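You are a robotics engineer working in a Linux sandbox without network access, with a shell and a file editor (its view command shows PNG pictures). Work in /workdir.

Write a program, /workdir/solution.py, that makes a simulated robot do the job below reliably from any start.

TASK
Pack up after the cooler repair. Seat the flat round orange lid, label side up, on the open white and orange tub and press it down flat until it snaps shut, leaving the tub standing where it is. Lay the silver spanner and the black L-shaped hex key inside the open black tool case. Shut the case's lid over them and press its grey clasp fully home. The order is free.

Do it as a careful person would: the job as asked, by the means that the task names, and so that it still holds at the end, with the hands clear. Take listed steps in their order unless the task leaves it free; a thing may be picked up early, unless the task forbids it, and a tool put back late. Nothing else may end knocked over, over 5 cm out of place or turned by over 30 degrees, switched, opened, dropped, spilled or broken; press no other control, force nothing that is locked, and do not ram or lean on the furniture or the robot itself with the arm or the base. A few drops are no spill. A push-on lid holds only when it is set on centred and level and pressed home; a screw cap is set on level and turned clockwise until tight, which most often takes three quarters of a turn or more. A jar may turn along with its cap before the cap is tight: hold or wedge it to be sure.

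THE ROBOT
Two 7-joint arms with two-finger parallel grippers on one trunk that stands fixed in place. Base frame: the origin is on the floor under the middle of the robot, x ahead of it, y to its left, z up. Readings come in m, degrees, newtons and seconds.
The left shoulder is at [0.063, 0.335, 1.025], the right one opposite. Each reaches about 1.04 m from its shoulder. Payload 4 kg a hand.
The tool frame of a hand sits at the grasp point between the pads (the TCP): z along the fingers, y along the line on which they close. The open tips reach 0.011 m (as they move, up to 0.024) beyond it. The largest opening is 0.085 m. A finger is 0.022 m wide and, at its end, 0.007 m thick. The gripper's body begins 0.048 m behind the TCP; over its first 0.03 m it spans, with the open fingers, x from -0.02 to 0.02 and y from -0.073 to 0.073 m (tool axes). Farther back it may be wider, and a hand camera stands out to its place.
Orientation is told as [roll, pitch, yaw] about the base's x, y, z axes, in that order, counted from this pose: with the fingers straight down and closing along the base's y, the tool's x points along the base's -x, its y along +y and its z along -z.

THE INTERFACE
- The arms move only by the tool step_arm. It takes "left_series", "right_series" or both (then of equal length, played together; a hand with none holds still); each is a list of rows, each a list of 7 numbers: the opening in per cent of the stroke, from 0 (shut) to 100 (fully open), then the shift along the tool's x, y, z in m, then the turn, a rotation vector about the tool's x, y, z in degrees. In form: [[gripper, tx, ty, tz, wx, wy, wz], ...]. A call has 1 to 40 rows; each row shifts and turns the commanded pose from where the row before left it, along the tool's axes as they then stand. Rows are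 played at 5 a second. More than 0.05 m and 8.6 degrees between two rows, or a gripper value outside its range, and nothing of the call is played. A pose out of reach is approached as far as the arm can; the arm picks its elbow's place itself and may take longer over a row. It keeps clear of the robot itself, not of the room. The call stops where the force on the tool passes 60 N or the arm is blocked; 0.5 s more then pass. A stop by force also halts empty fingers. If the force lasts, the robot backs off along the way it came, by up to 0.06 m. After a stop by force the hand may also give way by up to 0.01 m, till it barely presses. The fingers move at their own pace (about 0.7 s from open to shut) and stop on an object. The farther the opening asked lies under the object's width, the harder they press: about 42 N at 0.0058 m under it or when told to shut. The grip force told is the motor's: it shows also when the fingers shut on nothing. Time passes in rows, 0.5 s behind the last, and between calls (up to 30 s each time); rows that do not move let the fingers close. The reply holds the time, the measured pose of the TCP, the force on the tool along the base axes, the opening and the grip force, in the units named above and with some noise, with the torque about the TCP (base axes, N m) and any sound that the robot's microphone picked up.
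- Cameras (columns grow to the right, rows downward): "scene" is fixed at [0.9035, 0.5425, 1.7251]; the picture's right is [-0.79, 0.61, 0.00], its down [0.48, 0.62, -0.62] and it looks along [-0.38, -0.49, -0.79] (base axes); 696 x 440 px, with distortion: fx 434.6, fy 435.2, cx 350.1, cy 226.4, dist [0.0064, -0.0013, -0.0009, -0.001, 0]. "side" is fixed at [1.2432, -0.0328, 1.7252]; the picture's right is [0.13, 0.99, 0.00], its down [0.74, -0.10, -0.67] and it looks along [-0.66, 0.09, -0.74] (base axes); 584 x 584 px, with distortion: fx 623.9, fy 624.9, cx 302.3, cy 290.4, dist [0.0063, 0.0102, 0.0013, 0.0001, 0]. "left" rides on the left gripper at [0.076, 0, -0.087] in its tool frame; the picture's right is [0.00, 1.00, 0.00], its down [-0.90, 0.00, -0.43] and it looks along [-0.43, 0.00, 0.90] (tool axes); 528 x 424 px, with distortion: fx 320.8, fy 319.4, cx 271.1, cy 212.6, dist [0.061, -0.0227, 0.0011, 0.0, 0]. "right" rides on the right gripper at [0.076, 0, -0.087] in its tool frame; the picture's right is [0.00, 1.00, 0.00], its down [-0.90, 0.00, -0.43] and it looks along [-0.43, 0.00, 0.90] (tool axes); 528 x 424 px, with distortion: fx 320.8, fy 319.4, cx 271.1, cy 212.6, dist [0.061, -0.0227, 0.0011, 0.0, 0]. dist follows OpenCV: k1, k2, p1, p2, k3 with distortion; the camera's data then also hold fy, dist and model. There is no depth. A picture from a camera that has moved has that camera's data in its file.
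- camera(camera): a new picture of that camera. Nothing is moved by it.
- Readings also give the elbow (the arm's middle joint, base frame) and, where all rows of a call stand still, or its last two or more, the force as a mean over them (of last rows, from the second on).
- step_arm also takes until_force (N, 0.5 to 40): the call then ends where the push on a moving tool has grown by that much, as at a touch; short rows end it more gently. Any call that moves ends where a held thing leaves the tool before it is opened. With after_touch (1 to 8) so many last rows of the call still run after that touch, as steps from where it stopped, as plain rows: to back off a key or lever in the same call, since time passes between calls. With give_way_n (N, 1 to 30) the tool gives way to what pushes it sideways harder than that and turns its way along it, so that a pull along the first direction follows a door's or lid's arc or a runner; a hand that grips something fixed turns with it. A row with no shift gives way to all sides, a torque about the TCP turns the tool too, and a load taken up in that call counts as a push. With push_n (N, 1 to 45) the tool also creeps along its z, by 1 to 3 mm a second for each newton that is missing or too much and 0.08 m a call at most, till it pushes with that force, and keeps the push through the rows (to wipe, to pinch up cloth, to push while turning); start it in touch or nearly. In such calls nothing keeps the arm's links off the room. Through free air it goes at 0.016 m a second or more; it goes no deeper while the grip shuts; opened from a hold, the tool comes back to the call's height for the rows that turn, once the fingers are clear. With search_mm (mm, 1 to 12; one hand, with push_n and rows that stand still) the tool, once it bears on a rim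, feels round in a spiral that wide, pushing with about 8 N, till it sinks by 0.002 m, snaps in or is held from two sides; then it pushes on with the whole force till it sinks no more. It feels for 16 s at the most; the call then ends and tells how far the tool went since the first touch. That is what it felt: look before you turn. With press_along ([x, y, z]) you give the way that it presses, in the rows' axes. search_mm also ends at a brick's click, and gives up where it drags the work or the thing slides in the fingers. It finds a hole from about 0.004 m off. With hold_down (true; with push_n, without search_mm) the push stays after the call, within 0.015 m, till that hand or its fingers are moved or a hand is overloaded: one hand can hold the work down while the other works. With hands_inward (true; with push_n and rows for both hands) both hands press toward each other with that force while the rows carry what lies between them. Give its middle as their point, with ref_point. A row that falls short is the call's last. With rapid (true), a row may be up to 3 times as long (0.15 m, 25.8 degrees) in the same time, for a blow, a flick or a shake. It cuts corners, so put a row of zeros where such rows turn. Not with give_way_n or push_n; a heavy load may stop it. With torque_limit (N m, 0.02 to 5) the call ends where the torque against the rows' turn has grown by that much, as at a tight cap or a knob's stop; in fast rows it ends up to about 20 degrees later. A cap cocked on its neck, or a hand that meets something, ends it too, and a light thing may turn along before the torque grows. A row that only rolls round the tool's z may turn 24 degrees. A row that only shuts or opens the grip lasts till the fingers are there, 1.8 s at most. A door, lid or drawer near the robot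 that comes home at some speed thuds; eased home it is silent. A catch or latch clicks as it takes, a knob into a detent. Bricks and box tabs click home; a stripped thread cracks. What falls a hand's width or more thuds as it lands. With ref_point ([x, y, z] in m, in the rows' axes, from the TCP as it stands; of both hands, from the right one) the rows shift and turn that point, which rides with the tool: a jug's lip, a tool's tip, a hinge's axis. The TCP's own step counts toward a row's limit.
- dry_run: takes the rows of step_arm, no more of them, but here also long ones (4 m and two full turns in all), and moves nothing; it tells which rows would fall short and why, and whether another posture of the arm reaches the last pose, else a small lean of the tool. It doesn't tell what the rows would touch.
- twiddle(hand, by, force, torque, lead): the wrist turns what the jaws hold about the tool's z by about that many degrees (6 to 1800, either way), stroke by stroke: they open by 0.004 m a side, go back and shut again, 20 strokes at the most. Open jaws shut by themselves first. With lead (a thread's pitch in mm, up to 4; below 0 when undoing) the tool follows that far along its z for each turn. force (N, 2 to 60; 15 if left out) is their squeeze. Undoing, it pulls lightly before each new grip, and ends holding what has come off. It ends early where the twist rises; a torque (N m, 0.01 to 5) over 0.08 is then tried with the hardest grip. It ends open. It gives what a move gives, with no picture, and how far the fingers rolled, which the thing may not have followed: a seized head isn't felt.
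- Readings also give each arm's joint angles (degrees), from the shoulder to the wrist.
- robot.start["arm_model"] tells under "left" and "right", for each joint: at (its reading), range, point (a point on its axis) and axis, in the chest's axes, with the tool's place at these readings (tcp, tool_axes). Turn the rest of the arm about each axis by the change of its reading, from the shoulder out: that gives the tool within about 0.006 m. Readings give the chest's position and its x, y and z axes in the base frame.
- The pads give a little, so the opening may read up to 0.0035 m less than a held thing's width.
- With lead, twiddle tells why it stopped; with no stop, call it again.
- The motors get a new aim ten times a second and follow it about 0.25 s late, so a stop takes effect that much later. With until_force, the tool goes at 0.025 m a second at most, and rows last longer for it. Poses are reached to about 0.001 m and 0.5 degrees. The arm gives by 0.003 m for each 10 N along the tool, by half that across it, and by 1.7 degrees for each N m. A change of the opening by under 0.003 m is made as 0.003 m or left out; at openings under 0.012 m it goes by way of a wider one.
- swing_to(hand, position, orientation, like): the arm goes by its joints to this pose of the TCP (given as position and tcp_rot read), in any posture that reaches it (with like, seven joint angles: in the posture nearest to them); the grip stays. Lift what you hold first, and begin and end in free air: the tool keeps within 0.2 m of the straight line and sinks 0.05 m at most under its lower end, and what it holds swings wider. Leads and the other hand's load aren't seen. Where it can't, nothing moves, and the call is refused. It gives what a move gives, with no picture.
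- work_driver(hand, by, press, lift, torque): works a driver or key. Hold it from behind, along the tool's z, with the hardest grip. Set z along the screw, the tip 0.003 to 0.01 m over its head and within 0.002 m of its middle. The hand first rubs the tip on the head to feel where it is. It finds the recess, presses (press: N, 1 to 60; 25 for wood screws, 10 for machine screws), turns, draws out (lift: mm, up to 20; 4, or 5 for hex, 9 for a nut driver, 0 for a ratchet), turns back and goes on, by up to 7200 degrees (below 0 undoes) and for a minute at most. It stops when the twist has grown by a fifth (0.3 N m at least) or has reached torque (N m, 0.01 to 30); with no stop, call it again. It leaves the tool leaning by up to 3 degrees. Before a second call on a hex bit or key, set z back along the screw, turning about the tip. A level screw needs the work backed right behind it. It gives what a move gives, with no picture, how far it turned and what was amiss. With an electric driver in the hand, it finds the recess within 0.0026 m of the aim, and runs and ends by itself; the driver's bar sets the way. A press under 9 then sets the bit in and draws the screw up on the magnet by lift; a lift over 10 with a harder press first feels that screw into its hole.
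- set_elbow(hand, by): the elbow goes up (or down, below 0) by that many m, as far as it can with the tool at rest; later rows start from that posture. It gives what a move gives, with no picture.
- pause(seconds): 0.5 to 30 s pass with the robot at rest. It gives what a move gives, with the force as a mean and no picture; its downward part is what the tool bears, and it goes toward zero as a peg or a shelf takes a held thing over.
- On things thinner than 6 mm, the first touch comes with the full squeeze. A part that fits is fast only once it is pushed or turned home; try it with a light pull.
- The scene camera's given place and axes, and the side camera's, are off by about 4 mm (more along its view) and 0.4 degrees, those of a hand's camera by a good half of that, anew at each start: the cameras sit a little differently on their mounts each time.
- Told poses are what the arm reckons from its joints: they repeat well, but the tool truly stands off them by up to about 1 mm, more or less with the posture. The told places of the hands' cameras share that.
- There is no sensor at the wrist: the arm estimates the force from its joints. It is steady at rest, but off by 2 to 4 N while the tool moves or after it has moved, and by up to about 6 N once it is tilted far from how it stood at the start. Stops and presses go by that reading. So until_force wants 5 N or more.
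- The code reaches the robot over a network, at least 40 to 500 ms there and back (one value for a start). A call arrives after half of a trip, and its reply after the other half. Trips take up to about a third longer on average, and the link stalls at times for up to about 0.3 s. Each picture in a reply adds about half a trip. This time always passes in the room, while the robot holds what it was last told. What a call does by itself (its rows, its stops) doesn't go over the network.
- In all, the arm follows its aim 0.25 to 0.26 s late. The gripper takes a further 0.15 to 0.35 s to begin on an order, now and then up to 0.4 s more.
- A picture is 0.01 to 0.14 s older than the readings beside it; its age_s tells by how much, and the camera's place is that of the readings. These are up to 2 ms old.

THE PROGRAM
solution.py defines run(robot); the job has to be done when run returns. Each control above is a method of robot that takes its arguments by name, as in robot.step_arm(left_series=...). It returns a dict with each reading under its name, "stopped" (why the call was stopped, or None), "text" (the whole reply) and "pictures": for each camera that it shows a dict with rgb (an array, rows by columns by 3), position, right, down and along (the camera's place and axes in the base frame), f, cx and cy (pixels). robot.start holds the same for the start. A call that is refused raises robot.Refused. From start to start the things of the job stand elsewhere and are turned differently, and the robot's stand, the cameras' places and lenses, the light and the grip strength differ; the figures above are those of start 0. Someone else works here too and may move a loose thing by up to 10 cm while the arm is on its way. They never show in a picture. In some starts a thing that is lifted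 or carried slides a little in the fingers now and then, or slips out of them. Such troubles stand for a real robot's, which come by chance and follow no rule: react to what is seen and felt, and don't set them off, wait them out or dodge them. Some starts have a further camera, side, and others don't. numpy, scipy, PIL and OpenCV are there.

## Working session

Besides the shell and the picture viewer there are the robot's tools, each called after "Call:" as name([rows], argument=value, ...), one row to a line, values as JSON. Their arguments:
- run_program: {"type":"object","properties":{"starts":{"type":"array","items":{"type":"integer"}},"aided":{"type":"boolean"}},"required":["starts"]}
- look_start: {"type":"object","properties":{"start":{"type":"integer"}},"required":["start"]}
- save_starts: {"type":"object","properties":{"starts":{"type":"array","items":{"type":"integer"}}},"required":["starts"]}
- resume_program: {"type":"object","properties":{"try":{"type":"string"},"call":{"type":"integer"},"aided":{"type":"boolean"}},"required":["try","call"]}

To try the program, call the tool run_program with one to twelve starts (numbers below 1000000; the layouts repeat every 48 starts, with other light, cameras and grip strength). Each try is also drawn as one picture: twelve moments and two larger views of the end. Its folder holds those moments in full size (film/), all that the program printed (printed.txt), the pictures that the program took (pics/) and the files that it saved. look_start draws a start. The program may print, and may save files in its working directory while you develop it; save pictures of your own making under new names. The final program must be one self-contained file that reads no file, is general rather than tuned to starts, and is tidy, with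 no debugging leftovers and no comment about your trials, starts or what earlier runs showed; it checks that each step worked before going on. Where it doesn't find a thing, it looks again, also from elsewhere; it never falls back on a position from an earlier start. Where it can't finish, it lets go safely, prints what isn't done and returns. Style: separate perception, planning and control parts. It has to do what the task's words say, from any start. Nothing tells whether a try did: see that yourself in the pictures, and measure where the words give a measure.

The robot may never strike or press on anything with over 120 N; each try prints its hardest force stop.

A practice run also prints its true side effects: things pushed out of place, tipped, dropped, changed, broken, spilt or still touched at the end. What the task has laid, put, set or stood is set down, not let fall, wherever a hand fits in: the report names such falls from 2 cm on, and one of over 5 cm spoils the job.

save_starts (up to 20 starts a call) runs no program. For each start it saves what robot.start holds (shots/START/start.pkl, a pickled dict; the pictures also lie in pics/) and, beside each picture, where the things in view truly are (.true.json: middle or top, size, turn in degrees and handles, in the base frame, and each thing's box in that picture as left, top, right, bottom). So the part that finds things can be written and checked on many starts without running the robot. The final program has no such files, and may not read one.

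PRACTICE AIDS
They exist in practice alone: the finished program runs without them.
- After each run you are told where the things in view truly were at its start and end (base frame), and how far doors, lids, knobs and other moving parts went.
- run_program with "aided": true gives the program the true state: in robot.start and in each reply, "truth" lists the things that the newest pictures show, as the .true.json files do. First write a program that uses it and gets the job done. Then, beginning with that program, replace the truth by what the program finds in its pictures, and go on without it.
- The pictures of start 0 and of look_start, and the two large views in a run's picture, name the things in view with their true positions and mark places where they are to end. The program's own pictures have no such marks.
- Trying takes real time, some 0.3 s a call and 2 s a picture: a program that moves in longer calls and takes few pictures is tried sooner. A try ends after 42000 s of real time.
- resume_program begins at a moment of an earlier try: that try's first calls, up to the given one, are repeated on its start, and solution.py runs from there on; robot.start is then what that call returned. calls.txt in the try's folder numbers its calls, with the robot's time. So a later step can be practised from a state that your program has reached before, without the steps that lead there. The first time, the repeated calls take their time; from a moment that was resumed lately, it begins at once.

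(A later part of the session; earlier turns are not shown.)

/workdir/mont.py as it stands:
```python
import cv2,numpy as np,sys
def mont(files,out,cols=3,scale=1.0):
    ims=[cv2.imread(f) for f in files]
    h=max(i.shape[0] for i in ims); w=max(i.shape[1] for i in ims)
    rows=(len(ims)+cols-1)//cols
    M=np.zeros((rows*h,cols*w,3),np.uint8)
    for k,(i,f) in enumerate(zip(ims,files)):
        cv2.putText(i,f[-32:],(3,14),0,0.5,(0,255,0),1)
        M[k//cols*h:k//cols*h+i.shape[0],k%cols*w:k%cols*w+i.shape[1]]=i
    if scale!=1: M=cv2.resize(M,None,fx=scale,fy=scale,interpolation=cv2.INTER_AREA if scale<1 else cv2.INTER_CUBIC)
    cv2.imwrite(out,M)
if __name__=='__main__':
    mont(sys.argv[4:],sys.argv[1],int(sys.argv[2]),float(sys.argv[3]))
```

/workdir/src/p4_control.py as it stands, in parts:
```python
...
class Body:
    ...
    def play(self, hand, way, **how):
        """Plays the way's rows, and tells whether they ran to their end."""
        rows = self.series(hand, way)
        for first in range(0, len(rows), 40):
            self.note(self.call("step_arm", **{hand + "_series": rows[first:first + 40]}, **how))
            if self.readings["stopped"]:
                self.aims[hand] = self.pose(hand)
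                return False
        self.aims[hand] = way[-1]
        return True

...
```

View /workdir/tmp/m2.png

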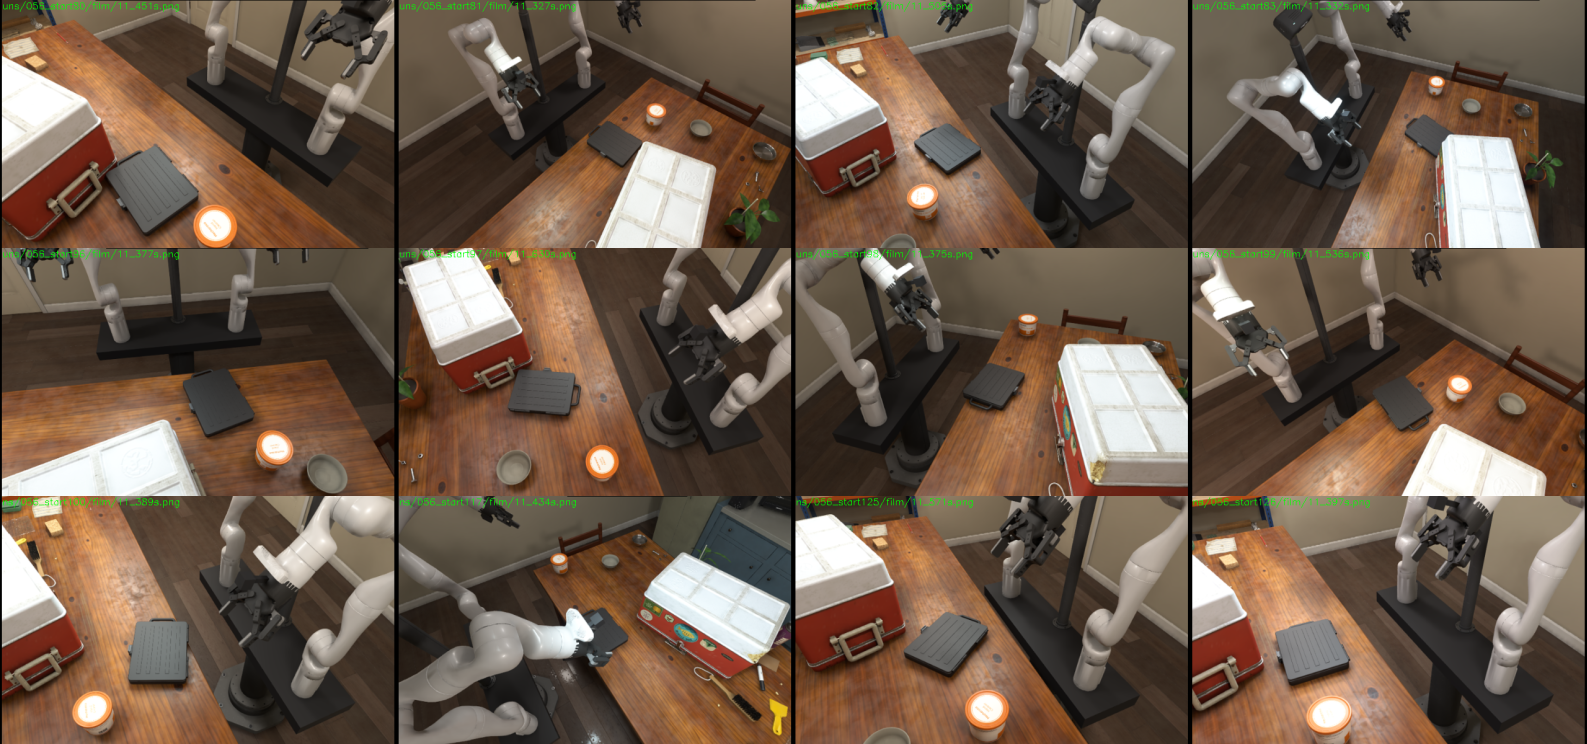

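View /workdir/tmp/m1.png

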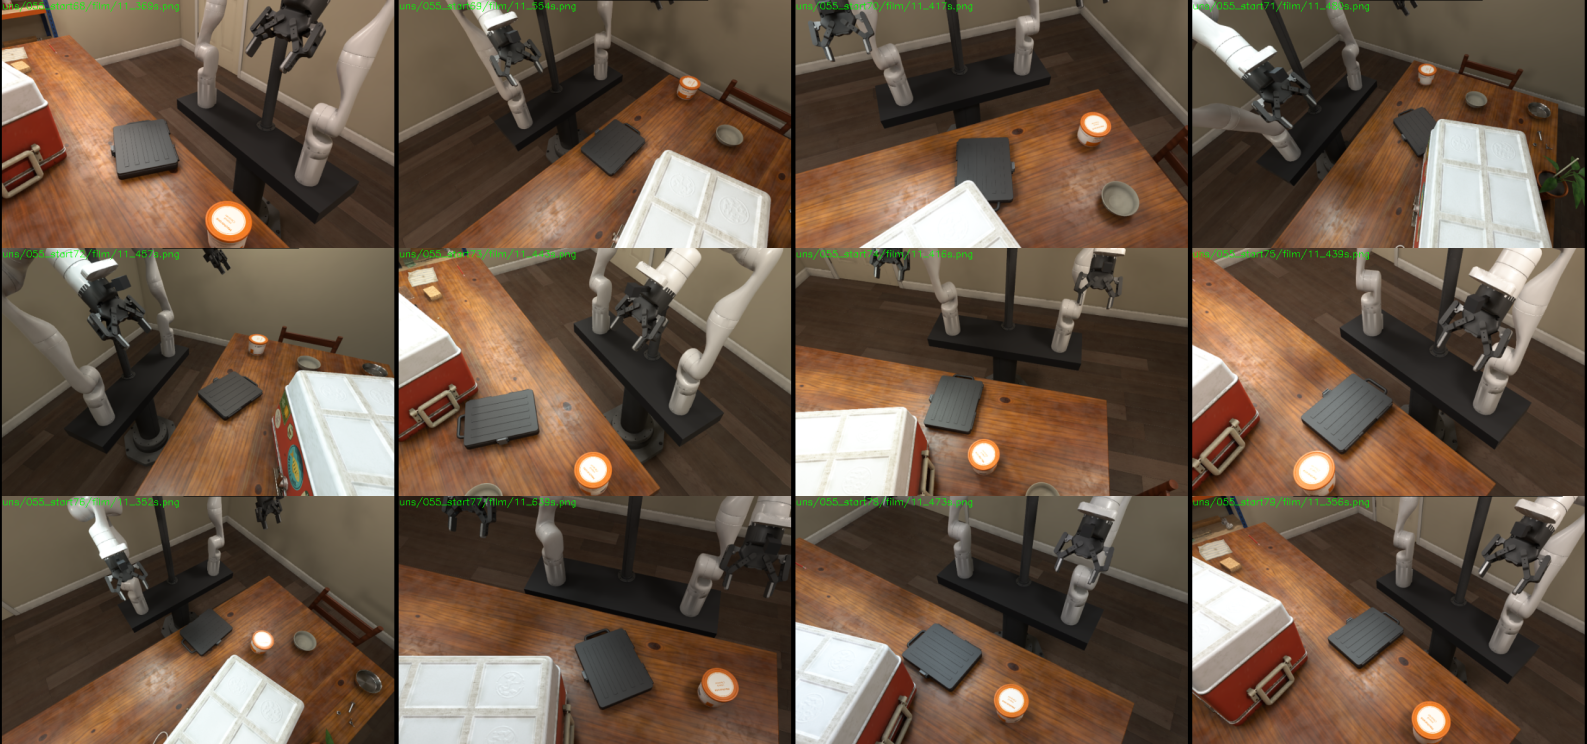

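View /workdir/runs/056_start97/film.png

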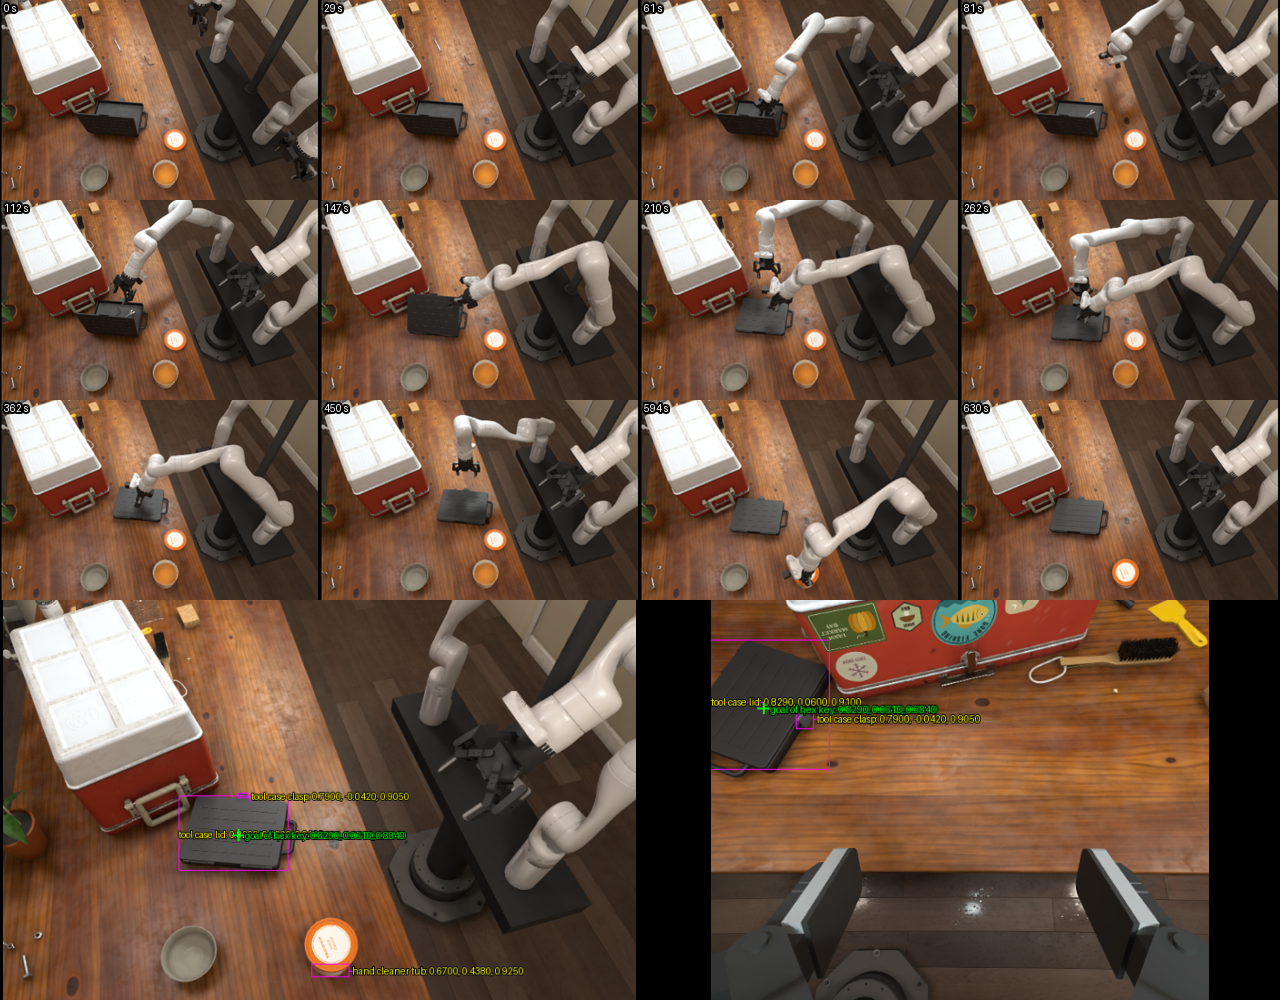

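Call:
run_program(starts=[101,102,103,104,105,106,107,108,109,110,111,112])

```text
start 101: the program ran to its end; ended at 398 s after 225 calls; force stops 0; side effects: none; picture: runs/057_start101/film.png
truly, at the start (base frame, m): hand cleaner tub middle [0.696, 0.323, 0.925], turned 56.0 degrees; spanner middle [0.658, -0.431, 0.883], turned -75.0 degrees; tool case top [0.624, -0.092, 0.884], turned 95.0 degrees; hex key middle [0.607, -0.273, 0.882], turned -120.0 degrees; tool case lid middle [0.634, -0.198, 1.01], turned to 92.1 degrees (shut 0.0, open 105.0); tool case clasp middle [0.613, 0.025, 0.889], turned to 75.0 degrees (shut 0.0, open 75.0); tool case middle [0.642, -0.087, 0.893], turned 95.0 degrees
truly, at the end (base frame, m): hand cleaner tub middle [0.696, 0.323, 0.925], turned 56.0 degrees; spanner middle [0.616, -0.08, 0.887], turned -17.0 degrees; tool case top [0.63, -0.094, 0.884], turned 94.0 degrees; tool case lid middle [0.63, -0.094, 0.91], turned to -0.0 degrees (shut 0.0, open 105.0); tool case clasp middle [0.622, 0.015, 0.905], turned to 0.0 degrees (shut 0.0, open 75.0)
truly, parts that move: tool case lid turns from 0 (shut) to 105 (open) degrees: 92.1 at the start, -0 to 105 on the way, -0 at the end; tool case clasp turns from 0 (shut) to 75 (open) degrees: 75 at the start, -0 to 75 on the way, 0 at the end; cooler latch turns from 0 (shut) to 90 (open) degrees: -0 at the start, -0 to -0 on the way, -0 at the end; cooler lid turns from 0 (shut) to 100 (open) degrees: -0 at the start, -0 to -0 on the way, -0 at the end; plain end carrying handle turns from 0 (shut) to 168 (open) degrees: -0 at the start, -0 to -0 on the way, -0 at the end
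setback: the spanner is not in the fingers
done

start 102: the program ran to its end; ended at 468 s after 242 calls; force stops 0; side effects: none; picture: runs/057_start102/film.png
truly, at the start (base frame, m): hand cleaner tub middle [0.581, 0.433, 0.925], turned 84.0 degrees; spanner middle [0.708, -0.427, 0.883], turned 175.0 degrees; tool case top [0.75, -0.001, 0.884], turned 91.0 degrees; hex key middle [0.554, -0.395, 0.882], turned -161.0 degrees; tool case lid middle [0.751, -0.108, 1.01], turned to 92.1 degrees (shut 0.0, open 105.0); tool case clasp middle [0.748, 0.117, 0.889], turned to 75.0 degrees (shut 0.0, open 75.0); lid middle [0.52, 0.22, 0.885], turned -90.0 degrees
truly, at the end (base frame, m): hand cleaner tub middle [0.581, 0.433, 0.925], turned 84.0 degrees; spanner middle [0.717, -0.048, 0.887], turned -156.0 degrees; tool case top [0.753, 0.001, 0.884], turned 92.0 degrees; hex key middle [0.716, 0.044, 0.886], turned -174.0 degrees; tool case lid middle [0.753, 0.002, 0.91], turned to -0.0 degrees (shut 0.0, open 105.0); tool case clasp middle [0.75, 0.111, 0.905], turned to 0.0 degrees (shut 0.0, open 75.0); lid middle [0.581, 0.433, 0.968], turned -78.0 degrees
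truly, parts that move: tool case lid turns from 0 (shut) to 105 (open) degrees: 92.1 at the start, -0 to 93.8 on the way, -0 at the end; tool case clasp turns from 0 (shut) to 75 (open) degrees: 75 at the start, -0 to 75 on the way, 0 at the end; cooler latch turns from 0 (shut) to 90 (open) degrees: -0 at the start, -0 to -0 on the way, -0 at the end; cooler lid turns from 0 (shut) to 100 (open) degrees: -0 at the start, -0 to -0 on the way, -0 at the end; plain end carrying handle turns from 0 (shut) to 168 (open) degrees: -0 at the start, -0 to -0 on the way, -0 at the end
done

start 103: the program ran to its end; ended at 372 s after 227 calls; force stops 0; side effects: none; picture: runs/057_start103/film.png
truly, at the start (base frame, m): hand cleaner tub middle [0.665, 0.276, 0.925], turned -98.0 degrees; spanner middle [0.789, -0.264, 0.883], turned 117.0 degrees; tool case top [0.671, 0.002, 0.884], turned 155.0 degrees; hex key middle [0.59, -0.281, 0.882], turned 71.0 degrees; tool case lid middle [0.768, -0.043, 1.01], turned to 92.1 degrees (shut 0.0, open 105.0); tool case clasp middle [0.564, 0.051, 0.889], turned to 75.0 degrees (shut 0.0, open 75.0)
truly, at the end (base frame, m): hand cleaner tub middle [0.665, 0.276, 0.925], turned -98.0 degrees; spanner middle [0.642, -0.059, 0.887], turned 133.0 degrees; tool case top [0.676, 0.006, 0.884], turned 155.0 degrees; hex key middle [0.669, 0.054, 0.886], turned 72.0 degrees; tool case lid middle [0.675, 0.006, 0.91], turned to -0.0 degrees (shut 0.0, open 105.0); tool case clasp middle [0.576, 0.053, 0.905], turned to 0.0 degrees (shut 0.0, open 75.0); lid middle [0.665, 0.276, 0.968], turned -89.0 degrees
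truly, parts that move: tool case lid turns from 0 (shut) to 105 (open) degrees: 92.1 at the start, -0 to 92.1 on the way, -0 at the end; tool case clasp turns from 0 (shut) to 75 (open) degrees: 75 at the start, -0 to 75 on the way, 0 at the end; cooler latch turns from 0 (shut) to 90 (open) degrees: -0 at the start, -0 to -0 on the way, -0 at the end; cooler lid turns from 0 (shut) to 100 (open) degrees: -0 at the start, -0 to -0 on the way, -0 at the end; plain end carrying handle turns from 0 (shut) to 168 (open) degrees: -0 at the start, -0 to -0 on the way, -0 at the end
setback: the case is not seen from close by
done

start 104: the program ran to its end; ended at 374 s after 235 calls; force stops 0; side effects: none; picture: runs/057_start104/film.png
truly, at the start (base frame, m): hand cleaner tub middle [0.563, 0.48, 0.925], turned 58.0 degrees; spanner middle [0.462, -0.335, 0.883], turned -64.0 degrees; tool case top [0.735, 0.1, 0.884], turned 1.0 degrees; hex key middle [0.579, -0.336, 0.882], turned -60.0 degrees; tool case lid middle [0.629, 0.099, 1.01], turned to 92.1 degrees (shut 0.0, open 105.0); tool case clasp middle [0.853, 0.101, 0.889], turned to 75.0 degrees (shut 0.0, open 75.0); lid middle [0.52, 0.27, 0.885], turned -90.0 degrees
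truly, at the end (base frame, m): hand cleaner tub middle [0.563, 0.48, 0.925], turned 58.0 degrees; spanner middle [0.753, 0.066, 0.887], turned -123.0 degrees; tool case top [0.738, 0.098, 0.884], turned 1.0 degrees; hex key middle [0.691, 0.098, 0.886], turned 59.0 degrees; tool case lid middle [0.739, 0.098, 0.91], turned to -0.0 degrees (shut 0.0, open 105.0); tool case clasp middle [0.848, 0.1, 0.905], turned to 0.0 degrees (shut 0.0, open 75.0); lid middle [0.563, 0.48, 0.968], turned -67.0 degrees
truly, parts that move: tool case lid turns from 0 (shut) to 105 (open) degrees: 92.1 at the start, -0 to 105 on the way, -0 at the end; tool case clasp turns from 0 (shut) to 75 (open) degrees: 75 at the start, -0 to 75 on the way, 0 at the end; cooler latch turns from 0 (shut) to 90 (open) degrees: -0 at the start, -0 to -0 on the way, -0 at the end; plain end carrying handle turns from 0 (shut) to 168 (open) degrees: -0 at the start, -0 to -0 on the way, -0 at the end
done

start 105: the program ran to its end; ended at 355 s after 210 calls; force stops 0; side effects: none; picture: runs/057_start105/film.png
truly, at the start (base frame, m): hand cleaner tub middle [0.639, 0.303, 0.925], turned 69.0 degrees; spanner middle [0.53, -0.403, 0.883], turned -30.0 degrees; tool case top [0.535, 0.025, 0.884], turned -148.0 degrees; hex key middle [0.441, -0.28, 0.882], turned 17.0 degrees; tool case lid middle [0.626, 0.081, 1.01], turned to 92.1 degrees (shut 0.0, open 105.0); tool case clasp middle [0.435, -0.037, 0.889], turned to 75.0 degrees (shut 0.0, open 75.0); lid middle [0.47, 0.32, 0.885], turned -90.0 degrees; tool case middle [0.523, 0.038, 0.893], turned -148.0 degrees
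truly, at the end (base frame, m): hand cleaner tub middle [0.639, 0.303, 0.925], turned 69.0 degrees; spanner middle [0.532, 0.004, 0.887], turned -30.0 degrees; tool case top [0.541, 0.025, 0.884], turned -149.0 degrees; hex key middle [0.539, 0.076, 0.886], turned -43.0 degrees; tool case lid middle [0.54, 0.025, 0.91], turned to -0.0 degrees (shut 0.0, open 105.0); tool case clasp middle [0.447, -0.032, 0.905], turned to 0.0 degrees (shut 0.0, open 75.0); lid middle [0.639, 0.303, 0.968], turned -104.0 degrees
truly, parts that move: tool case lid turns from 0 (shut) to 105 (open) degrees: 92.1 at the start, -0 to 105 on the way, -0 at the end; tool case clasp turns from 0 (shut) to 75 (open) degrees: 75 at the start, -0 to 75 on the way, 0 at the end; cooler latch turns from 0 (shut) to 90 (open) degrees: -0 at the start, -0 to -0 on the way, -0 at the end; plain end carrying handle turns from 0 (shut) to 168 (open) degrees: -0 at the start, -0 to -0 on the way, -0 at the end
done

start 106: the program ran to its end; ended at 439 s after 256 calls; force stops 0; side effects: none; picture: runs/057_start106/film.png
truly, at the start (base frame, m): hand cleaner tub middle [0.623, 0.368, 0.925], turned -5.0 degrees; spanner middle [0.609, -0.485, 0.883], turned 45.0 degrees; tool case top [0.729, 0.025, 0.884], turned -4.0 degrees; hex key middle [0.609, -0.349, 0.882], turned -110.0 degrees; tool case lid middle [0.623, 0.031, 1.01], turned to 92.1 degrees (shut 0.0, open 105.0); tool case clasp middle [0.846, 0.018, 0.889], turned to 75.0 degrees (shut 0.0, open 75.0); lid middle [0.52, 0.22, 0.885], turned -90.0 degrees
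truly, at the end (base frame, m): hand cleaner tub middle [0.625, 0.369, 0.925], turned -5.0 degrees; spanner middle [0.729, 0.011, 0.887], turned 59.0 degrees; tool case top [0.729, 0.028, 0.884], turned -4.0 degrees; hex key middle [0.775, -0.022, 0.886], turned -122.0 degrees; tool case lid middle [0.73, 0.028, 0.91], turned to -0.0 degrees (shut 0.0, open 105.0); tool case clasp middle [0.839, 0.021, 0.905], turned to 0.0 degrees (shut 0.0, open 75.0); lid middle [0.625, 0.369, 0.968], turned -90.0 degrees
truly, parts that move: tool case lid turns from 0 (shut) to 105 (open) degrees: 92.1 at the start, -0 to 92.1 on the way, -0 at the end; tool case clasp turns from 0 (shut) to 75 (open) degrees: 75 at the start, -0 to 75 on the way, 0 at the end; cooler latch turns from 0 (shut) to 90 (open) degrees: -0 at the start, -0 to -0 on the way, -0 at the end; cooler lid turns from 0 (shut) to 100 (open) degrees: -0 at the start, -0 to -0 on the way, -0 at the end; plain end carrying handle turns from 0 (shut) to 168 (open) degrees: -0 at the start, -0 to -0 on the way, -0 at the end
setback: the hex key is not in the fingers
done

start 107: the program ran to its end; ended at 466 s after 248 calls; force stops 0; side effects: none; picture: runs/057_start107/film.png
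truly, at the start (base frame, m): hand cleaner tub middle [0.61, 0.407, 0.925], turned -170.0 degrees; spanner middle [0.597, -0.409, 0.883], turned 69.0 degrees; tool case top [0.517, 0.038, 0.884], turned 70.0 degrees; hex key middle [0.474, -0.466, 0.882], turned -157.0 degrees; tool case lid middle [0.48, -0.062, 1.01], turned to 92.1 degrees (shut 0.0, open 105.0); tool case clasp middle [0.558, 0.148, 0.889], turned to 75.0 degrees (shut 0.0, open 75.0); lid middle [0.47, 0.32, 0.885], turned -90.0 degrees; tool case middle [0.535, 0.035, 0.893], turned 70.0 degrees
truly, at the end (base frame, m): hand cleaner tub middle [0.61, 0.407, 0.925], turned -170.0 degrees; spanner middle [0.541, 0.048, 0.887], turned 1.0 degrees; tool case top [0.52, 0.039, 0.884], turned 70.0 degrees; hex key middle [0.51, 0.09, 0.886], turned 158.0 degrees; tool case lid middle [0.52, 0.04, 0.91], turned to -0.0 degrees (shut 0.0, open 105.0); tool case clasp middle [0.559, 0.142, 0.905], turned to 0.0 degrees (shut 0.0, open 75.0); lid middle [0.61, 0.407, 0.968], turned -92.0 degrees
truly, parts that move: tool case lid turns from 0 (shut) to 105 (open) degrees: 92.1 at the start, -0 to 92.2 on the way, -0 at the end; tool case clasp turns from 0 (shut) to 75 (open) degrees: 75 at the start, -0 to 75 on the way, 0 at the end; cooler latch turns from 0 (shut) to 90 (open) degrees: -0 at the start, -0 to -0 on the way, -0 at the end; cooler lid turns from 0 (shut) to 100 (open) degrees: -0 at the start, -0 to -0 on the way, -0 at the end; plain end carrying handle turns from 0 (shut) to 168 (open) degrees: -0 at the start, -0 to -0 on the way, -0 at the end
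setback: the right hand was stopped: stopped in row 5 (right hand): the held thing left the tool; the commanded pose is now the measured one
setback: the right hand was stopped: stopped in row 17 (right hand): the held thing left the tool; the commanded pose is now the measured one
done

start 108: the program ran to its end; ended at 454 s after 269 calls; force stops 0; side effects: none; picture: runs/057_start108/film.png
truly, at the start (base frame, m): hand cleaner tub middle [0.805, 0.082, 0.925], turned 122.0 degrees; spanner middle [0.629, -0.462, 0.883], turned -63.0 degrees; tool case top [0.548, 0.009, 0.884], turned 89.0 degrees; hex key middle [0.544, -0.173, 0.882], turned -94.0 degrees; tool case lid middle [0.547, -0.098, 1.01], turned to 92.1 degrees (shut 0.0, open 105.0); tool case clasp middle [0.549, 0.127, 0.889], turned to 75.0 degrees (shut 0.0, open 75.0); tool case middle [0.566, 0.012, 0.893], turned 89.0 degrees; lid middle [0.52, 0.22, 0.885], turned -90.0 degrees
truly, at the end (base frame, m): hand cleaner tub middle [0.805, 0.082, 0.925], turned 122.0 degrees; spanner middle [0.563, 0.022, 0.887], turned 27.0 degrees; tool case top [0.551, 0.007, 0.884], turned 89.0 degrees; hex key middle [0.611, -0.001, 0.886], turned -140.0 degrees; tool case lid middle [0.551, 0.007, 0.91], turned to -0.0 degrees (shut 0.0, open 105.0); tool case clasp middle [0.553, 0.117, 0.905], turned to 0.0 degrees (shut 0.0, open 75.0)
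truly, parts that move: tool case lid turns from 0 (shut) to 105 (open) degrees: 92.1 at the start, -0 to 105 on the way, -0 at the end; tool case clasp turns from 0 (shut) to 75 (open) degrees: 75 at the start, -0 to 75 on the way, 0 at the end; cooler latch turns from 0 (shut) to 90 (open) degrees: -0 at the start, -0 to -0 on the way, -0 at the end; cooler lid turns from 0 (shut) to 100 (open) degrees: -0 at the start, -0 to -0 on the way, -0 at the end; plain end carrying handle turns from 0 (shut) to 168 (open) degrees: -0 at the start, -0 to -0 on the way, -0 at the end
setback: the hex key is not seen
done

start 109: the program ran to its end; ended at 384 s after 235 calls; force stops 0; side effects: none; picture: runs/057_start109/film.png
truly, at the start (base frame, m): hand cleaner tub middle [0.623, 0.481, 0.925], turned 85.0 degrees; spanner middle [0.611, -0.356, 0.883], turned -115.0 degrees; tool case top [0.692, 0.004, 0.884], turned 121.0 degrees; hex key middle [0.559, -0.221, 0.882], turned 16.0 degrees; tool case lid middle [0.747, -0.087, 1.01], turned to 92.1 degrees (shut 0.0, open 105.0); tool case clasp middle [0.631, 0.105, 0.889], turned to 75.0 degrees (shut 0.0, open 75.0)
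truly, at the end (base frame, m): hand cleaner tub middle [0.623, 0.481, 0.925], turned 85.0 degrees; spanner middle [0.686, 0.032, 0.887], turned -131.0 degrees; tool case top [0.7, 0.004, 0.884], turned 120.0 degrees; hex key middle [0.733, 0.007, 0.886], turned 14.0 degrees; tool case lid middle [0.7, 0.005, 0.91], turned to -0.0 degrees (shut 0.0, open 105.0); tool case clasp middle [0.646, 0.1, 0.905], turned to 0.0 degrees (shut 0.0, open 75.0); lid middle [0.623, 0.481, 0.968], turned -64.0 degrees
truly, parts that move: tool case lid turns from 0 (shut) to 105 (open) degrees: 92.1 at the start, -0 to 104.4 on the way, -0 at the end; tool case clasp turns from 0 (shut) to 75 (open) degrees: 75 at the start, -0 to 75 on the way, 0 at the end; cooler latch turns from 0 (shut) to 90 (open) degrees: -0 at the start, -0 to -0 on the way, -0 at the end; cooler lid turns from 0 (shut) to 100 (open) degrees: -0 at the start, -0 to -0 on the way, -0 at the end; plain end carrying handle turns from 0 (shut) to 168 (open) degrees: -0 at the start, -0 to -0 on the way, -0 at the end
setback: the fingers met something over the spanner
done

start 110: the program ran to its end; ended at 369 s after 236 calls; force stops 0; side effects: none; picture: runs/057_start110/film.png
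truly, at the start (base frame, m): hand cleaner tub middle [0.713, 0.205, 0.925], turned -18.0 degrees; spanner middle [0.655, -0.478, 0.883], turned 143.0 degrees; tool case top [0.618, -0.071, 0.884], turned -66.0 degrees; hex key middle [0.441, -0.318, 0.882], turned 36.0 degrees; tool case lid middle [0.575, 0.026, 1.01], turned to 92.1 degrees (shut 0.0, open 105.0); tool case clasp middle [0.665, -0.179, 0.889], turned to 75.0 degrees (shut 0.0, open 75.0)
truly, at the end (base frame, m): hand cleaner tub middle [0.713, 0.205, 0.925], turned -18.0 degrees; spanner middle [0.589, -0.083, 0.887], turned 159.0 degrees; tool case top [0.621, -0.071, 0.884], turned -66.0 degrees; hex key middle [0.653, -0.06, 0.886], turned -22.0 degrees; tool case lid middle [0.621, -0.071, 0.91], turned to -0.0 degrees (shut 0.0, open 105.0); tool case clasp middle [0.665, -0.171, 0.905], turned to 0.0 degrees (shut 0.0, open 75.0)
truly, parts that move: tool case lid turns from 0 (shut) to 105 (open) degrees: 92.1 at the start, -0 to 92.1 on the way, -0 at the end; tool case clasp turns from 0 (shut) to 75 (open) degrees: 75 at the start, -0 to 75 on the way, 0 at the end; cooler latch turns from 0 (shut) to 90 (open) degrees: -0 at the start, -0 to -0 on the way, -0 at the end; cooler lid turns from 0 (shut) to 100 (open) degrees: -0 at the start, -0 to -0 on the way, -0 at the end; plain end carrying handle turns from 0 (shut) to 168 (open) degrees: -0 at the start, -0 to -0 on the way, -0 at the end
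setback: the right hand was stopped: stopped in row 6 (right hand): the held thing left the tool; the commanded pose is now the measured one
setback: the case is not seen from close by
done

start 111: the program ran to its end; ended at 550 s after 336 calls; force stops 0; side effects: none; picture: runs/057_start111/film.png
truly, at the start (base frame, m): hand cleaner tub middle [0.614, 0.464, 0.925], turned 150.0 degrees; spanner middle [0.748, -0.229, 0.883], turned 10.0 degrees; tool case top [0.793, 0.106, 0.884], turned -36.0 degrees; hex key middle [0.516, -0.485, 0.882], turned -38.0 degrees; tool case lid middle [0.707, 0.168, 1.01], turned to 92.1 degrees (shut 0.0, open 105.0); tool case clasp middle [0.888, 0.037, 0.889], turned to 75.0 degrees (shut 0.0, open 75.0); lid middle [0.52, 0.27, 0.885], turned -90.0 degrees
truly, at the end (base frame, m): hand cleaner tub middle [0.617, 0.467, 0.925], turned 150.0 degrees; tool case top [0.795, 0.116, 0.884], turned -39.0 degrees; tool case lid middle [0.795, 0.116, 0.91], turned to -0.0 degrees (shut 0.0, open 105.0); tool case clasp middle [0.88, 0.046, 0.905], turned to 0.0 degrees (shut 0.0, open 75.0); lid middle [0.617, 0.467, 0.968], turned -72.0 degrees
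truly, parts that move: tool case lid turns from 0 (shut) to 105 (open) degrees: 92.1 at the start, -0 to 105 on the way, -0 at the end; tool case clasp turns from 0 (shut) to 75 (open) degrees: 75 at the start, -0 to 75 on the way, 0 at the end; cooler latch turns from 0 (shut) to 90 (open) degrees: -0 at the start, -0 to -0 on the way, -0 at the end; plain end carrying handle turns from 0 (shut) to 168 (open) degrees: -0 at the start, -0 to -0 on the way, -0 at the end; cooler lid turns from 0 (shut) to 100 (open) degrees: -0 at the start, -0 to -0 on the way, -0 at the end
setback: the right hand was stopped: stopped in row 7 (right hand): the held thing left the tool; the commanded pose is now the measured one
setback: the tub is not where it was
setback: the lid is not seen
done

start 112: the program ran to its end; ended at 401 s after 239 calls; force stops 0; side effects: none; picture: runs/057_start112/film.png
truly, at the start (base frame, m): hand cleaner tub middle [0.624, 0.395, 0.925], turned -70.0 degrees; spanner middle [0.657, -0.427, 0.883], turned 65.0 degrees; tool case top [0.783, 0.048, 0.884], turned -91.0 degrees; hex key middle [0.694, -0.242, 0.882], turned 10.0 degrees; tool case lid middle [0.785, 0.154, 1.01], turned to 92.1 degrees (shut 0.0, open 105.0); tool case clasp middle [0.78, -0.07, 0.889], turned to 75.0 degrees (shut 0.0, open 75.0); lid middle [0.52, 0.22, 0.885], turned -90.0 degrees
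truly, at the end (base frame, m): hand cleaner tub middle [0.625, 0.395, 0.925], turned -70.0 degrees; spanner middle [0.772, 0.029, 0.887], turned 20.0 degrees; tool case top [0.782, 0.042, 0.884], turned -91.0 degrees; tool case lid middle [0.782, 0.042, 0.91], turned to -0.0 degrees (shut 0.0, open 105.0); tool case clasp middle [0.779, -0.068, 0.905], turned to 0.0 degrees (shut 0.0, open 75.0); lid middle [0.625, 0.395, 0.968], turned -78.0 degrees
truly, parts that move: tool case lid turns from 0 (shut) to 105 (open) degrees: 92.1 at the start, -0 to 105 on the way, -0 at the end; tool case clasp turns from 0 (shut) to 75 (open) degrees: 75 at the start, -0 to 75 on the way, 0 at the end; cooler latch turns from 0 (shut) to 90 (open) degrees: -0 at the start, -0 to -0 on the way, -0 at the end; cooler lid turns from 0 (shut) to 100 (open) degrees: -0 at the start, -0 to -0 on the way, -0 at the end; plain end carrying handle turns from 0 (shut) to 168 (open) degrees: -0 at the start, -0 to -0 on the way, -0 at the end
done
```

```bash
cd /workdir && for s in 111 103 110; do echo $s; ls runs/057_start$s/pics/*.png | xargs -n1 basename | sed 's/.png//' | grep -v "scene\|side" | tr '\n' ' '; echo; done; sed -n 205,300p runs/057_start111/calls.txt | sed 's/ s / /;s/step_arm/S/;s/dry_run/d/;s/camera/CAM/' | tr '\n' ';'; sed -n 233,441p src/p2_perception.py
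```

```text
111
000_left 000_right 007_left 008_right 012_left 023_right 039_left 040_right 047_right 069_right 073_left 074_right 081_right 103_right 107_left 108_right 111_right 123_left 125_right 131_left 143_left 144_right 149_left 160_left 190_left 191_right 195_left 207_left 208_right 209_left 210_right 215_left 222_left 240_right 242_right 247_right 267_left 269_right 270_left 271_right 275_left 279_left 283_left 287_left 295_right 300_right 309_left 326_right 328_right 332_right 340_right 349_left 
103
000_left 000_right 005_left 006_right 010_left 020_right 033_left 034_right 041_right 063_right 067_left 068_right 075_right 097_right 101_left 102_right 107_right 112_left 113_right 117_right 130_left 131_right 136_left 147_left 174_left 175_right 176_left 178_right 182_left 190_left 209_right 211_right 214_right 222_right 233_left 
110
000_left 000_right 009_left 010_right 014_left 024_right 047_right 051_left 052_right 059_right 075_left 076_right 083_right 105_right 107_left 108_right 113_right 118_left 119_right 123_left 138_left 139_right 144_right 154_right 183_left 184_right 185_left 186_right 191_left 199_left 218_right 220_right 224_right 232_right 243_left 
205 355.5 d;206 355.6 d;207 357.4 S;208 360.1 swing_to;209 362.1 swing_to;210 362.2 CAM;211 366.4 S;212 366.5 CAM;213 367.4 S;214 368.2 S;215 370.6 S;216 370.7 CAM;217 375.8 S;218 376.0 d;219 376.1 d;220 381.3 S;221 381.5 d;222 381.6 d;223 385.4 S;224 388.2 S;225 389.0 S;226 391.4 S;227 393.0 S;228 395.0 S;229 397.1 S;230 398.5 swing_to;231 400.0 swing_to;232 403.5 swing_to;233 406.9 swing_to;234 408.5 swing_to;235 408.6 CAM;236 408.8 CAM;237 410.0 CAM;238 410.2 CAM;239 410.5 d;240 410.6 d;241 413.4 S;242 413.6 CAM;243 413.8 d;244 413.9 d;245 415.7 S;246 415.8 CAM;247 416.0 d;248 416.1 d;249 418.9 S;250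 419.0 CAM;251 419.2 d;252 419.3 d;253 421.9 S;254 422.1 CAM;255 422.3 d;256 422.4 d;257 424.2 S;258 424.4 d;259 424.5 d;260 427.4 S;261 429.0 S;262 429.1 CAM;263 429.3 d;264 429.4 d;265 433.2 S;266 433.4 CAM;267 433.6 d;268 433.7 d;269 435.9 S;270 436.0 CAM;271 436.2 CAM;272 442.1 d;273 442.2 d;274 445.2 S;275 445.4 CAM;276 445.6 d;277 445.7 d;278 448.8 S;279 452.4 swing_to;280 455.2 swing_to;281 456.7 swing_to;282 458.1 swing_to;283 459.7 S;284 463.7 S;285 465.3 S;286 469.1 S;287 469.3 d;288 469.4 d;289 473.2 S;290 476.2 swing_to;291 476.4 CAM;292 480.6 S;293 480.7 CAM;294 481.6 S;295 484.0 S;296 484.1 CAM;297 485.8 S;298 487.4 S;299 488.2 S;300 490.0 S;# ---------------------------------------------------------------- tool case

def case_evidence(view, bench):
    """For each thinned pixel: 1 if it is black as the case is, -1 if it is wood."""
    black = np.clip(np.minimum(0.42 - view.thinned(view.warm), 0.88 - view.thinned(view.tint)) / 0.15, -1, 1)
    too_pale = np.clip((view.thinned(view.pale) - 0.75) / 0.1, 0, 1)
    black = np.where(black > 0, black * (1 - too_pale) * bench.holds(view.ground()), black)
    return np.nan_to_num(black)


def block_outline(view, block, spacing):
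    """Points on those edges of a block that bound it in the picture, and the outward direction at each."""
    points, outward = [np.zeros((0, 3))], [np.zeros((0, 3))]
    eye = (view.eye - block.centre) @ block.axes
    for along in range(3):
        i, j = (along + 1) % 3, (along + 2) % 3
        length = block.half[along] - spacing
        for a, b in itertools.product((1, -1), repeat=2):
            if length > 0 and (a * eye[i] > block.half[i]) != (b * eye[j] > block.half[j]):
                off = a * block.half[i] * block.axes[:, i] + b * block.half[j] * block.axes[:, j]
                spots = np.linspace(-length, length, int(2 * length / spacing) + 1)
                normal = unit(np.cross(block.axes[:, along], view.eye - block.centre - off))
                points.append(block.centre + off + np.outer(spots, block.axes[:, along]))
                outward.append(np.tile(normal * np.sign(normal @ off), (len(spots), 1)))
    return np.vstack(points), np.vstack(outward)


def outline_agreement(view, tint, block, spacing, gap):
    """How well the picture shows something grey inside the block's outline, and wood outside."""
    points, outward = block_outline(view, block, spacing)
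    inside, outside = view.sample(tint, np.stack([points - gap * outward, points + gap * outward]))
    return agreement(outside - inside, 0.5).sum()


def fit_case_outline(views, case):
    """The case moved a little, so that its edges meet those in the pictures; and how well they do."""
    tints = [view.without(view.tint, case.lids() if case.opening else [], 0.006) for view in views]
    pose = (*case.origin[:2], case.yaw)
    for gap in (0.008, 0.004, 0.002):
        def score(p):
            moved = case.put(*p)
            met = sum(outline_agreement(view, tint, block, spacing, max(gap, 1.5 * view.pixel_size(case.origin)))
                      for view, tint in zip(views, tints) for block, spacing in moved.outlined())
            return met - (moved.moved_from(case) / 0.01) ** 2

        pose, quality = climb(score, pose, (gap, gap, 300 * gap), 2)
    return case.put(*pose), quality


def find_case(views, bench, others, last=None, lid_known=False):
    """The case and how its lid stands. It is sought near its last place, if there is one."""
    evidence = []
    for view in views:
        weights = case_evidence(view, bench)
        evidence.append(np.where(view.silhouette(others), np.minimum(weights, 0), weights))
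    if last is None:
        dark = np.vstack([view.ground(0.03)[ndimage.binary_erosion(weights > 0.5, iterations=4)]
                          for view, weights in zip(views, evidence)])
        if len(dark) < 50:
            return None
        centre, yaws = np.median(dark, axis=0), range(0, 360, 20)
    else:
        centre, yaws = last.origin, last.yaw + np.array([-25, 0, 25])

    def covered(case):
        return np.concatenate([weights[view.silhouette(case.shell())] for view, weights in zip(views, evidence)])

    def fit(opening, free):
        def case_at(p):
            return Case(*p[:3], np.clip(p[3], *Case.STAYS_OPEN) if free else opening)

        shifts = np.arange(-0.1, 0.11, 0.05)
        starts = itertools.product(centre[0] + shifts, centre[1] + shifts, yaws, [opening])
        return case_at(fit_silhouette(views, evidence, lambda p: case_at(p).shell(), starts, (0.02, 0.02, 8, 6 * free)))

    if lid_known:
        rough = fit(last.opening, False)
        case, quality = fit_case_outline(views, last.put(*rough.origin[:2], rough.yaw))
        unmoved, unmoved_quality = fit_case_outline(views, last)
        if unmoved_quality > 0.7 * quality and covered(unmoved).sum() > 0.85 * covered(case).sum():
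            case = unmoved
    else:
        favour_shut = 1.08 if last is not None and last.opening == 0 else 0.8   # a lid seen edge-on hardly shows
        case = max(fit(97, True), fit(0, False),
                   key=lambda found: covered(found).sum() * (1 if found.opening else favour_shut))
        case, _ = fit_case_outline(views, case)
        if case.opening:
            upright, laid_back = (covered(Case(*case.origin[:2], case.yaw, end)).sum() for end in Case.STAYS_OPEN)
            case.opening_in_doubt = covered(case).sum() - min(upright, laid_back) < 70
    black = covered(case)
    return case if black.sum() > max(250, (0.6 if lid_known else 0.7) * np.abs(black).sum()) else None


# ---------------------------------------------------------------- round things

RING = heading(np.arange(0, 360, 10))


def disc_agreement(view, image, radius, centres):
    """How well the image shows a disc of this radius, lighter than what is round it, at these centres."""
    gap = 1.5 * view.pixel_size(centres.reshape(-1, 3).mean(0))
    radii = np.array([radius - gap, radius + gap]).reshape(2, *[1] * (centres.ndim + 1))
    inside, outside = view.sample(image, centres[..., None, :] + RING * radii)
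    return agreement(inside - outside, 0.5).mean(-1)


def label_agreement(view, centres):
    """How well the picture shows the lid's white label, with orange round it, at these centres."""
    return disc_agreement(view, view.pale - 0.5 * view.warm, LABEL_RADIUS, centres)


def rim_agreement(view, centres):
    """How well the picture shows the tub's white rim, against the wood or against the paste."""
    gap = 1.3 * view.pixel_size(centres.reshape(-1, 3).mean(0))
    radii = np.array([TUB_RADIUS - gap, TUB_RADIUS + gap, TUB_RADIUS - 0.002 + gap, TUB_RADIUS - 0.002 - gap])
    rim, wood, wall, paste = view.sample(view.pale, centres[..., None, :] + RING * radii.reshape(
        4, *[1] * (centres.ndim + 1)))
    facing = RING @ unit(view.eye - centres.reshape(-1, 3).mean(0)) > 0.25
    return agreement(np.where(facing, wall - paste, rim - wood), 0.25).mean(-1)


def find_circle(view, image, agree, radius, height, accept, around=None):
    """The best place at this height for a round thing that accept bears out, and its quality."""
    step = 0.004
    grid = work_area(height, step, around, reach=0.1)
    edges = np.nan_to_num(np.hypot(*np.gradient(view.sample(image, grid))))
    ring = cv2.circle(np.zeros((35, 35), np.float32), (17, 17), int(round(radius / step)), 1)
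    votes = cv2.filter2D(np.minimum(edges, 0.1).astype(np.float32), -1, ring)
    found = [(on_bench(0, 0, height), 0.0)]
    for centre in itertools.islice(filter(accept, (grid[index] for index in peaks(votes, 80, 5))), 6):
        place, quality = climb(lambda p: agree(view, on_bench(*p, height)), centre[:2], (0.003, 0.003), 4)
        if accept(on_bench(*place, height)):
            found.append((on_bench(*place, height), quality))
    return max(found, key=lambda sighting: sighting[1])


def disc_mean(view, image, centre, radii):
    values = view.sample(image, centre + RING * np.reshape(radii, (-1, 1, 1)))
    return np.nanmean(values) if np.isfinite(values).mean() > 0.4 else np.nan


def has_room(scene, centre):
    """Whether a tub or lid can stand here; the cooler has round stickers."""
    return scene.cooler is None or scene.cooler.red_part().distance(centre) > 0.045


def best_sighting(sightings, least):
    thing, quality = max(sightings, key=lambda sighting: sighting[1])
    return thing if quality > least else None


def find_lid(views, scene, heights=(LID_HEIGHT, LID_ON_TUB), around=None):
    """The middle of the orange lid's top, at that of these heights over the bench which fits its size."""
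    def sighting(view, height):
        def accept(centre):
            return (has_room(scene, centre)
                    and disc_mean(view, view.pale, centre, [0.02, 0.03]) > 0.85
                    and disc_mean(view, view.tint, centre, [0.02, 0.03]) < 0.37
                    and disc_mean(view, view.warm, centre, [0.047, 0.052]) > 0.65
                    and disc_mean(view, view.bright, centre, [0.047, 0.052]) > 1.05)

        return find_circle(view, view.pale, label_agreement, LABEL_RADIUS, height, accept, around)

    least = 0.62 if around is None else 0.45
    return best_sighting(itertools.starmap(sighting, itertools.product(views, heights)), least)


def find_upturned_lid(views, scene, around=None):
    """The same for a lid that lies on the bench with its label down: an orange disc, brighter than the wood."""
    def sighting(view):
        image = view.without(1.2 * view.bright + 0.6 * view.warm, scene.standing(but=("lid",)))

        def accept(centre):
            return (disc_mean(view, view.tint, centre, [0.02, 0.03]) > 0.3
                    and disc_mean(view, view.bright, centre, [0.02, 0.035, 0.05]) > 1.1)

        return find_circle(view, image, lambda _, centres: disc_agreement(view, image, LID_RADIUS, centres),
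                           LID_RADIUS, LID_HEIGHT, accept, around)

    return best_sighting(map(sighting, views), 0.55)


def find_lying_lid(view, scene):
    """The lid, near where it was last seen on the bench."""
    if scene.lid_upturned:
        return find_upturned_lid([view], scene, scene.lid)
    return find_lid([view], scene, [LID_HEIGHT], scene.lid)


def find_tub(views, scene):
    """The middle of the open tub's rim."""
    def sighting(view):
        def accept(centre):
            return (has_room(scene, centre)
                    and disc_mean(view, view.warm, centre, [0.015, 0.025, 0.035]) > 0.5
                    and disc_mean(view, view.bright, centre, [0.015, 0.03, 0.045]) > 0.95)

        return find_circle(view, view.pale, rim_agreement, TUB_RADIUS, TUB_HEIGHT, accept)

    return best_sighting(map(sighting, views), 0.45)


def looks_unchanged(before, after, thing, hiding):
    """Whether two pictures from one place show the same where a thing stood and is not hidden."""
    change = after.thinned(after.tint - before.tint)[after.silhouette([thing]) & ~after.silhouette(hiding, 0.002)]
    change = np.abs(change[np.isfinite(change)])
    return len(change) < 10 or np.mean(change > 0.45) < 0.25
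```

View /workdir/runs/057_start111/film.png

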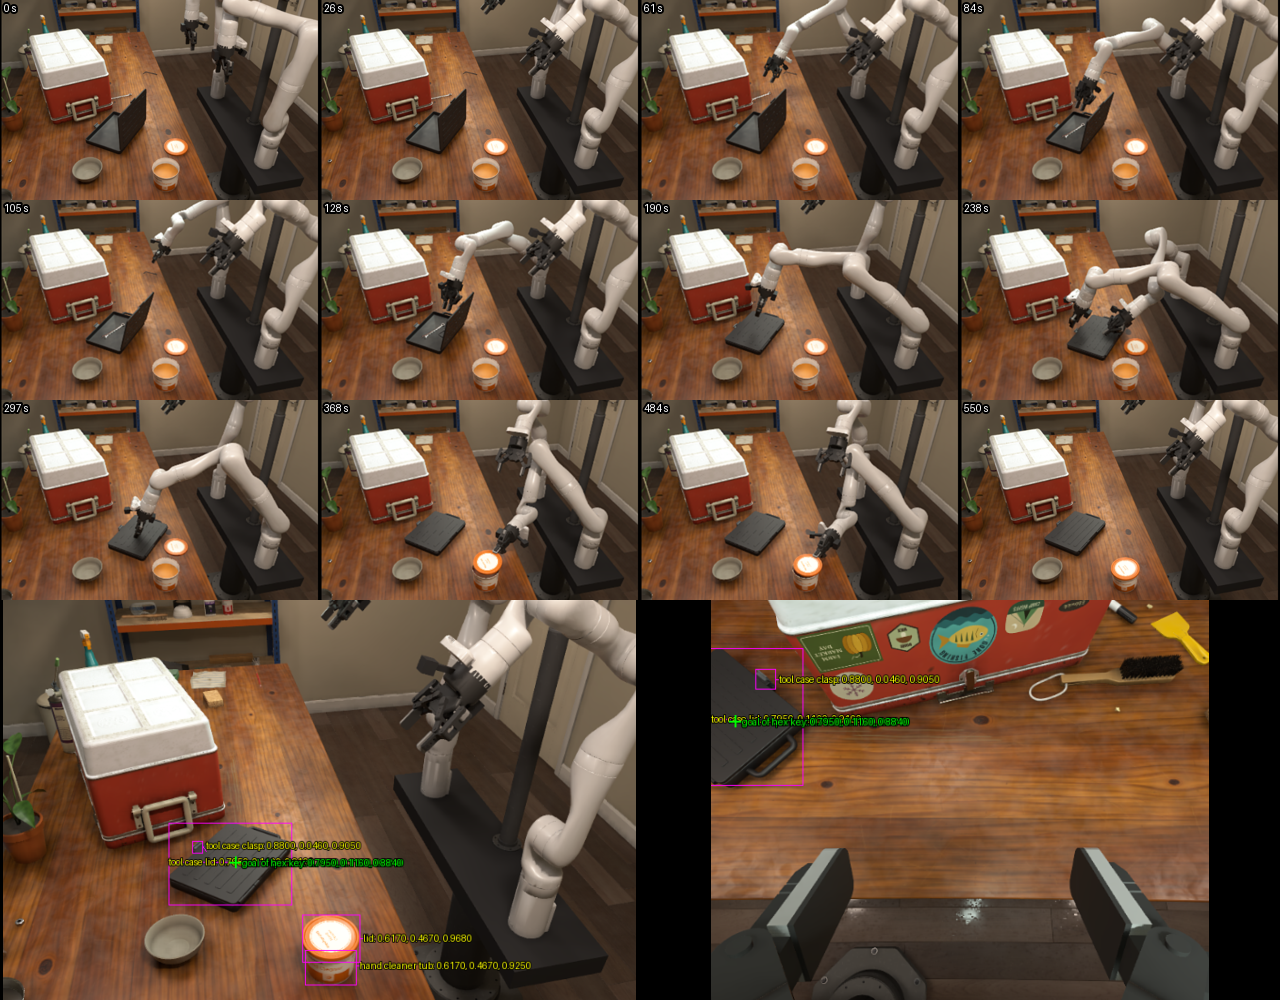

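```bash
cd /workdir && P=runs/057_start111/pics; python3 mont.py tmp/m1.png 4 0.8 $P/240_right.png $P/242_right.png $P/247_right.png $P/267_left.png $P/326_right.png $P/328_right.png $P/332_right.png $P/340_right.png; A=runs/057_start103/pics; B=runs/057_start110/pics;  python3 mont.py tmp/m2.png 4 0.8 $A/101_left.png $A/102_right.png $A/107_right.png $A/117_right.png $B/107_left.png $B/108_right.png $B/113_right.png $B/123_left.png
```

```text
(no output)
```

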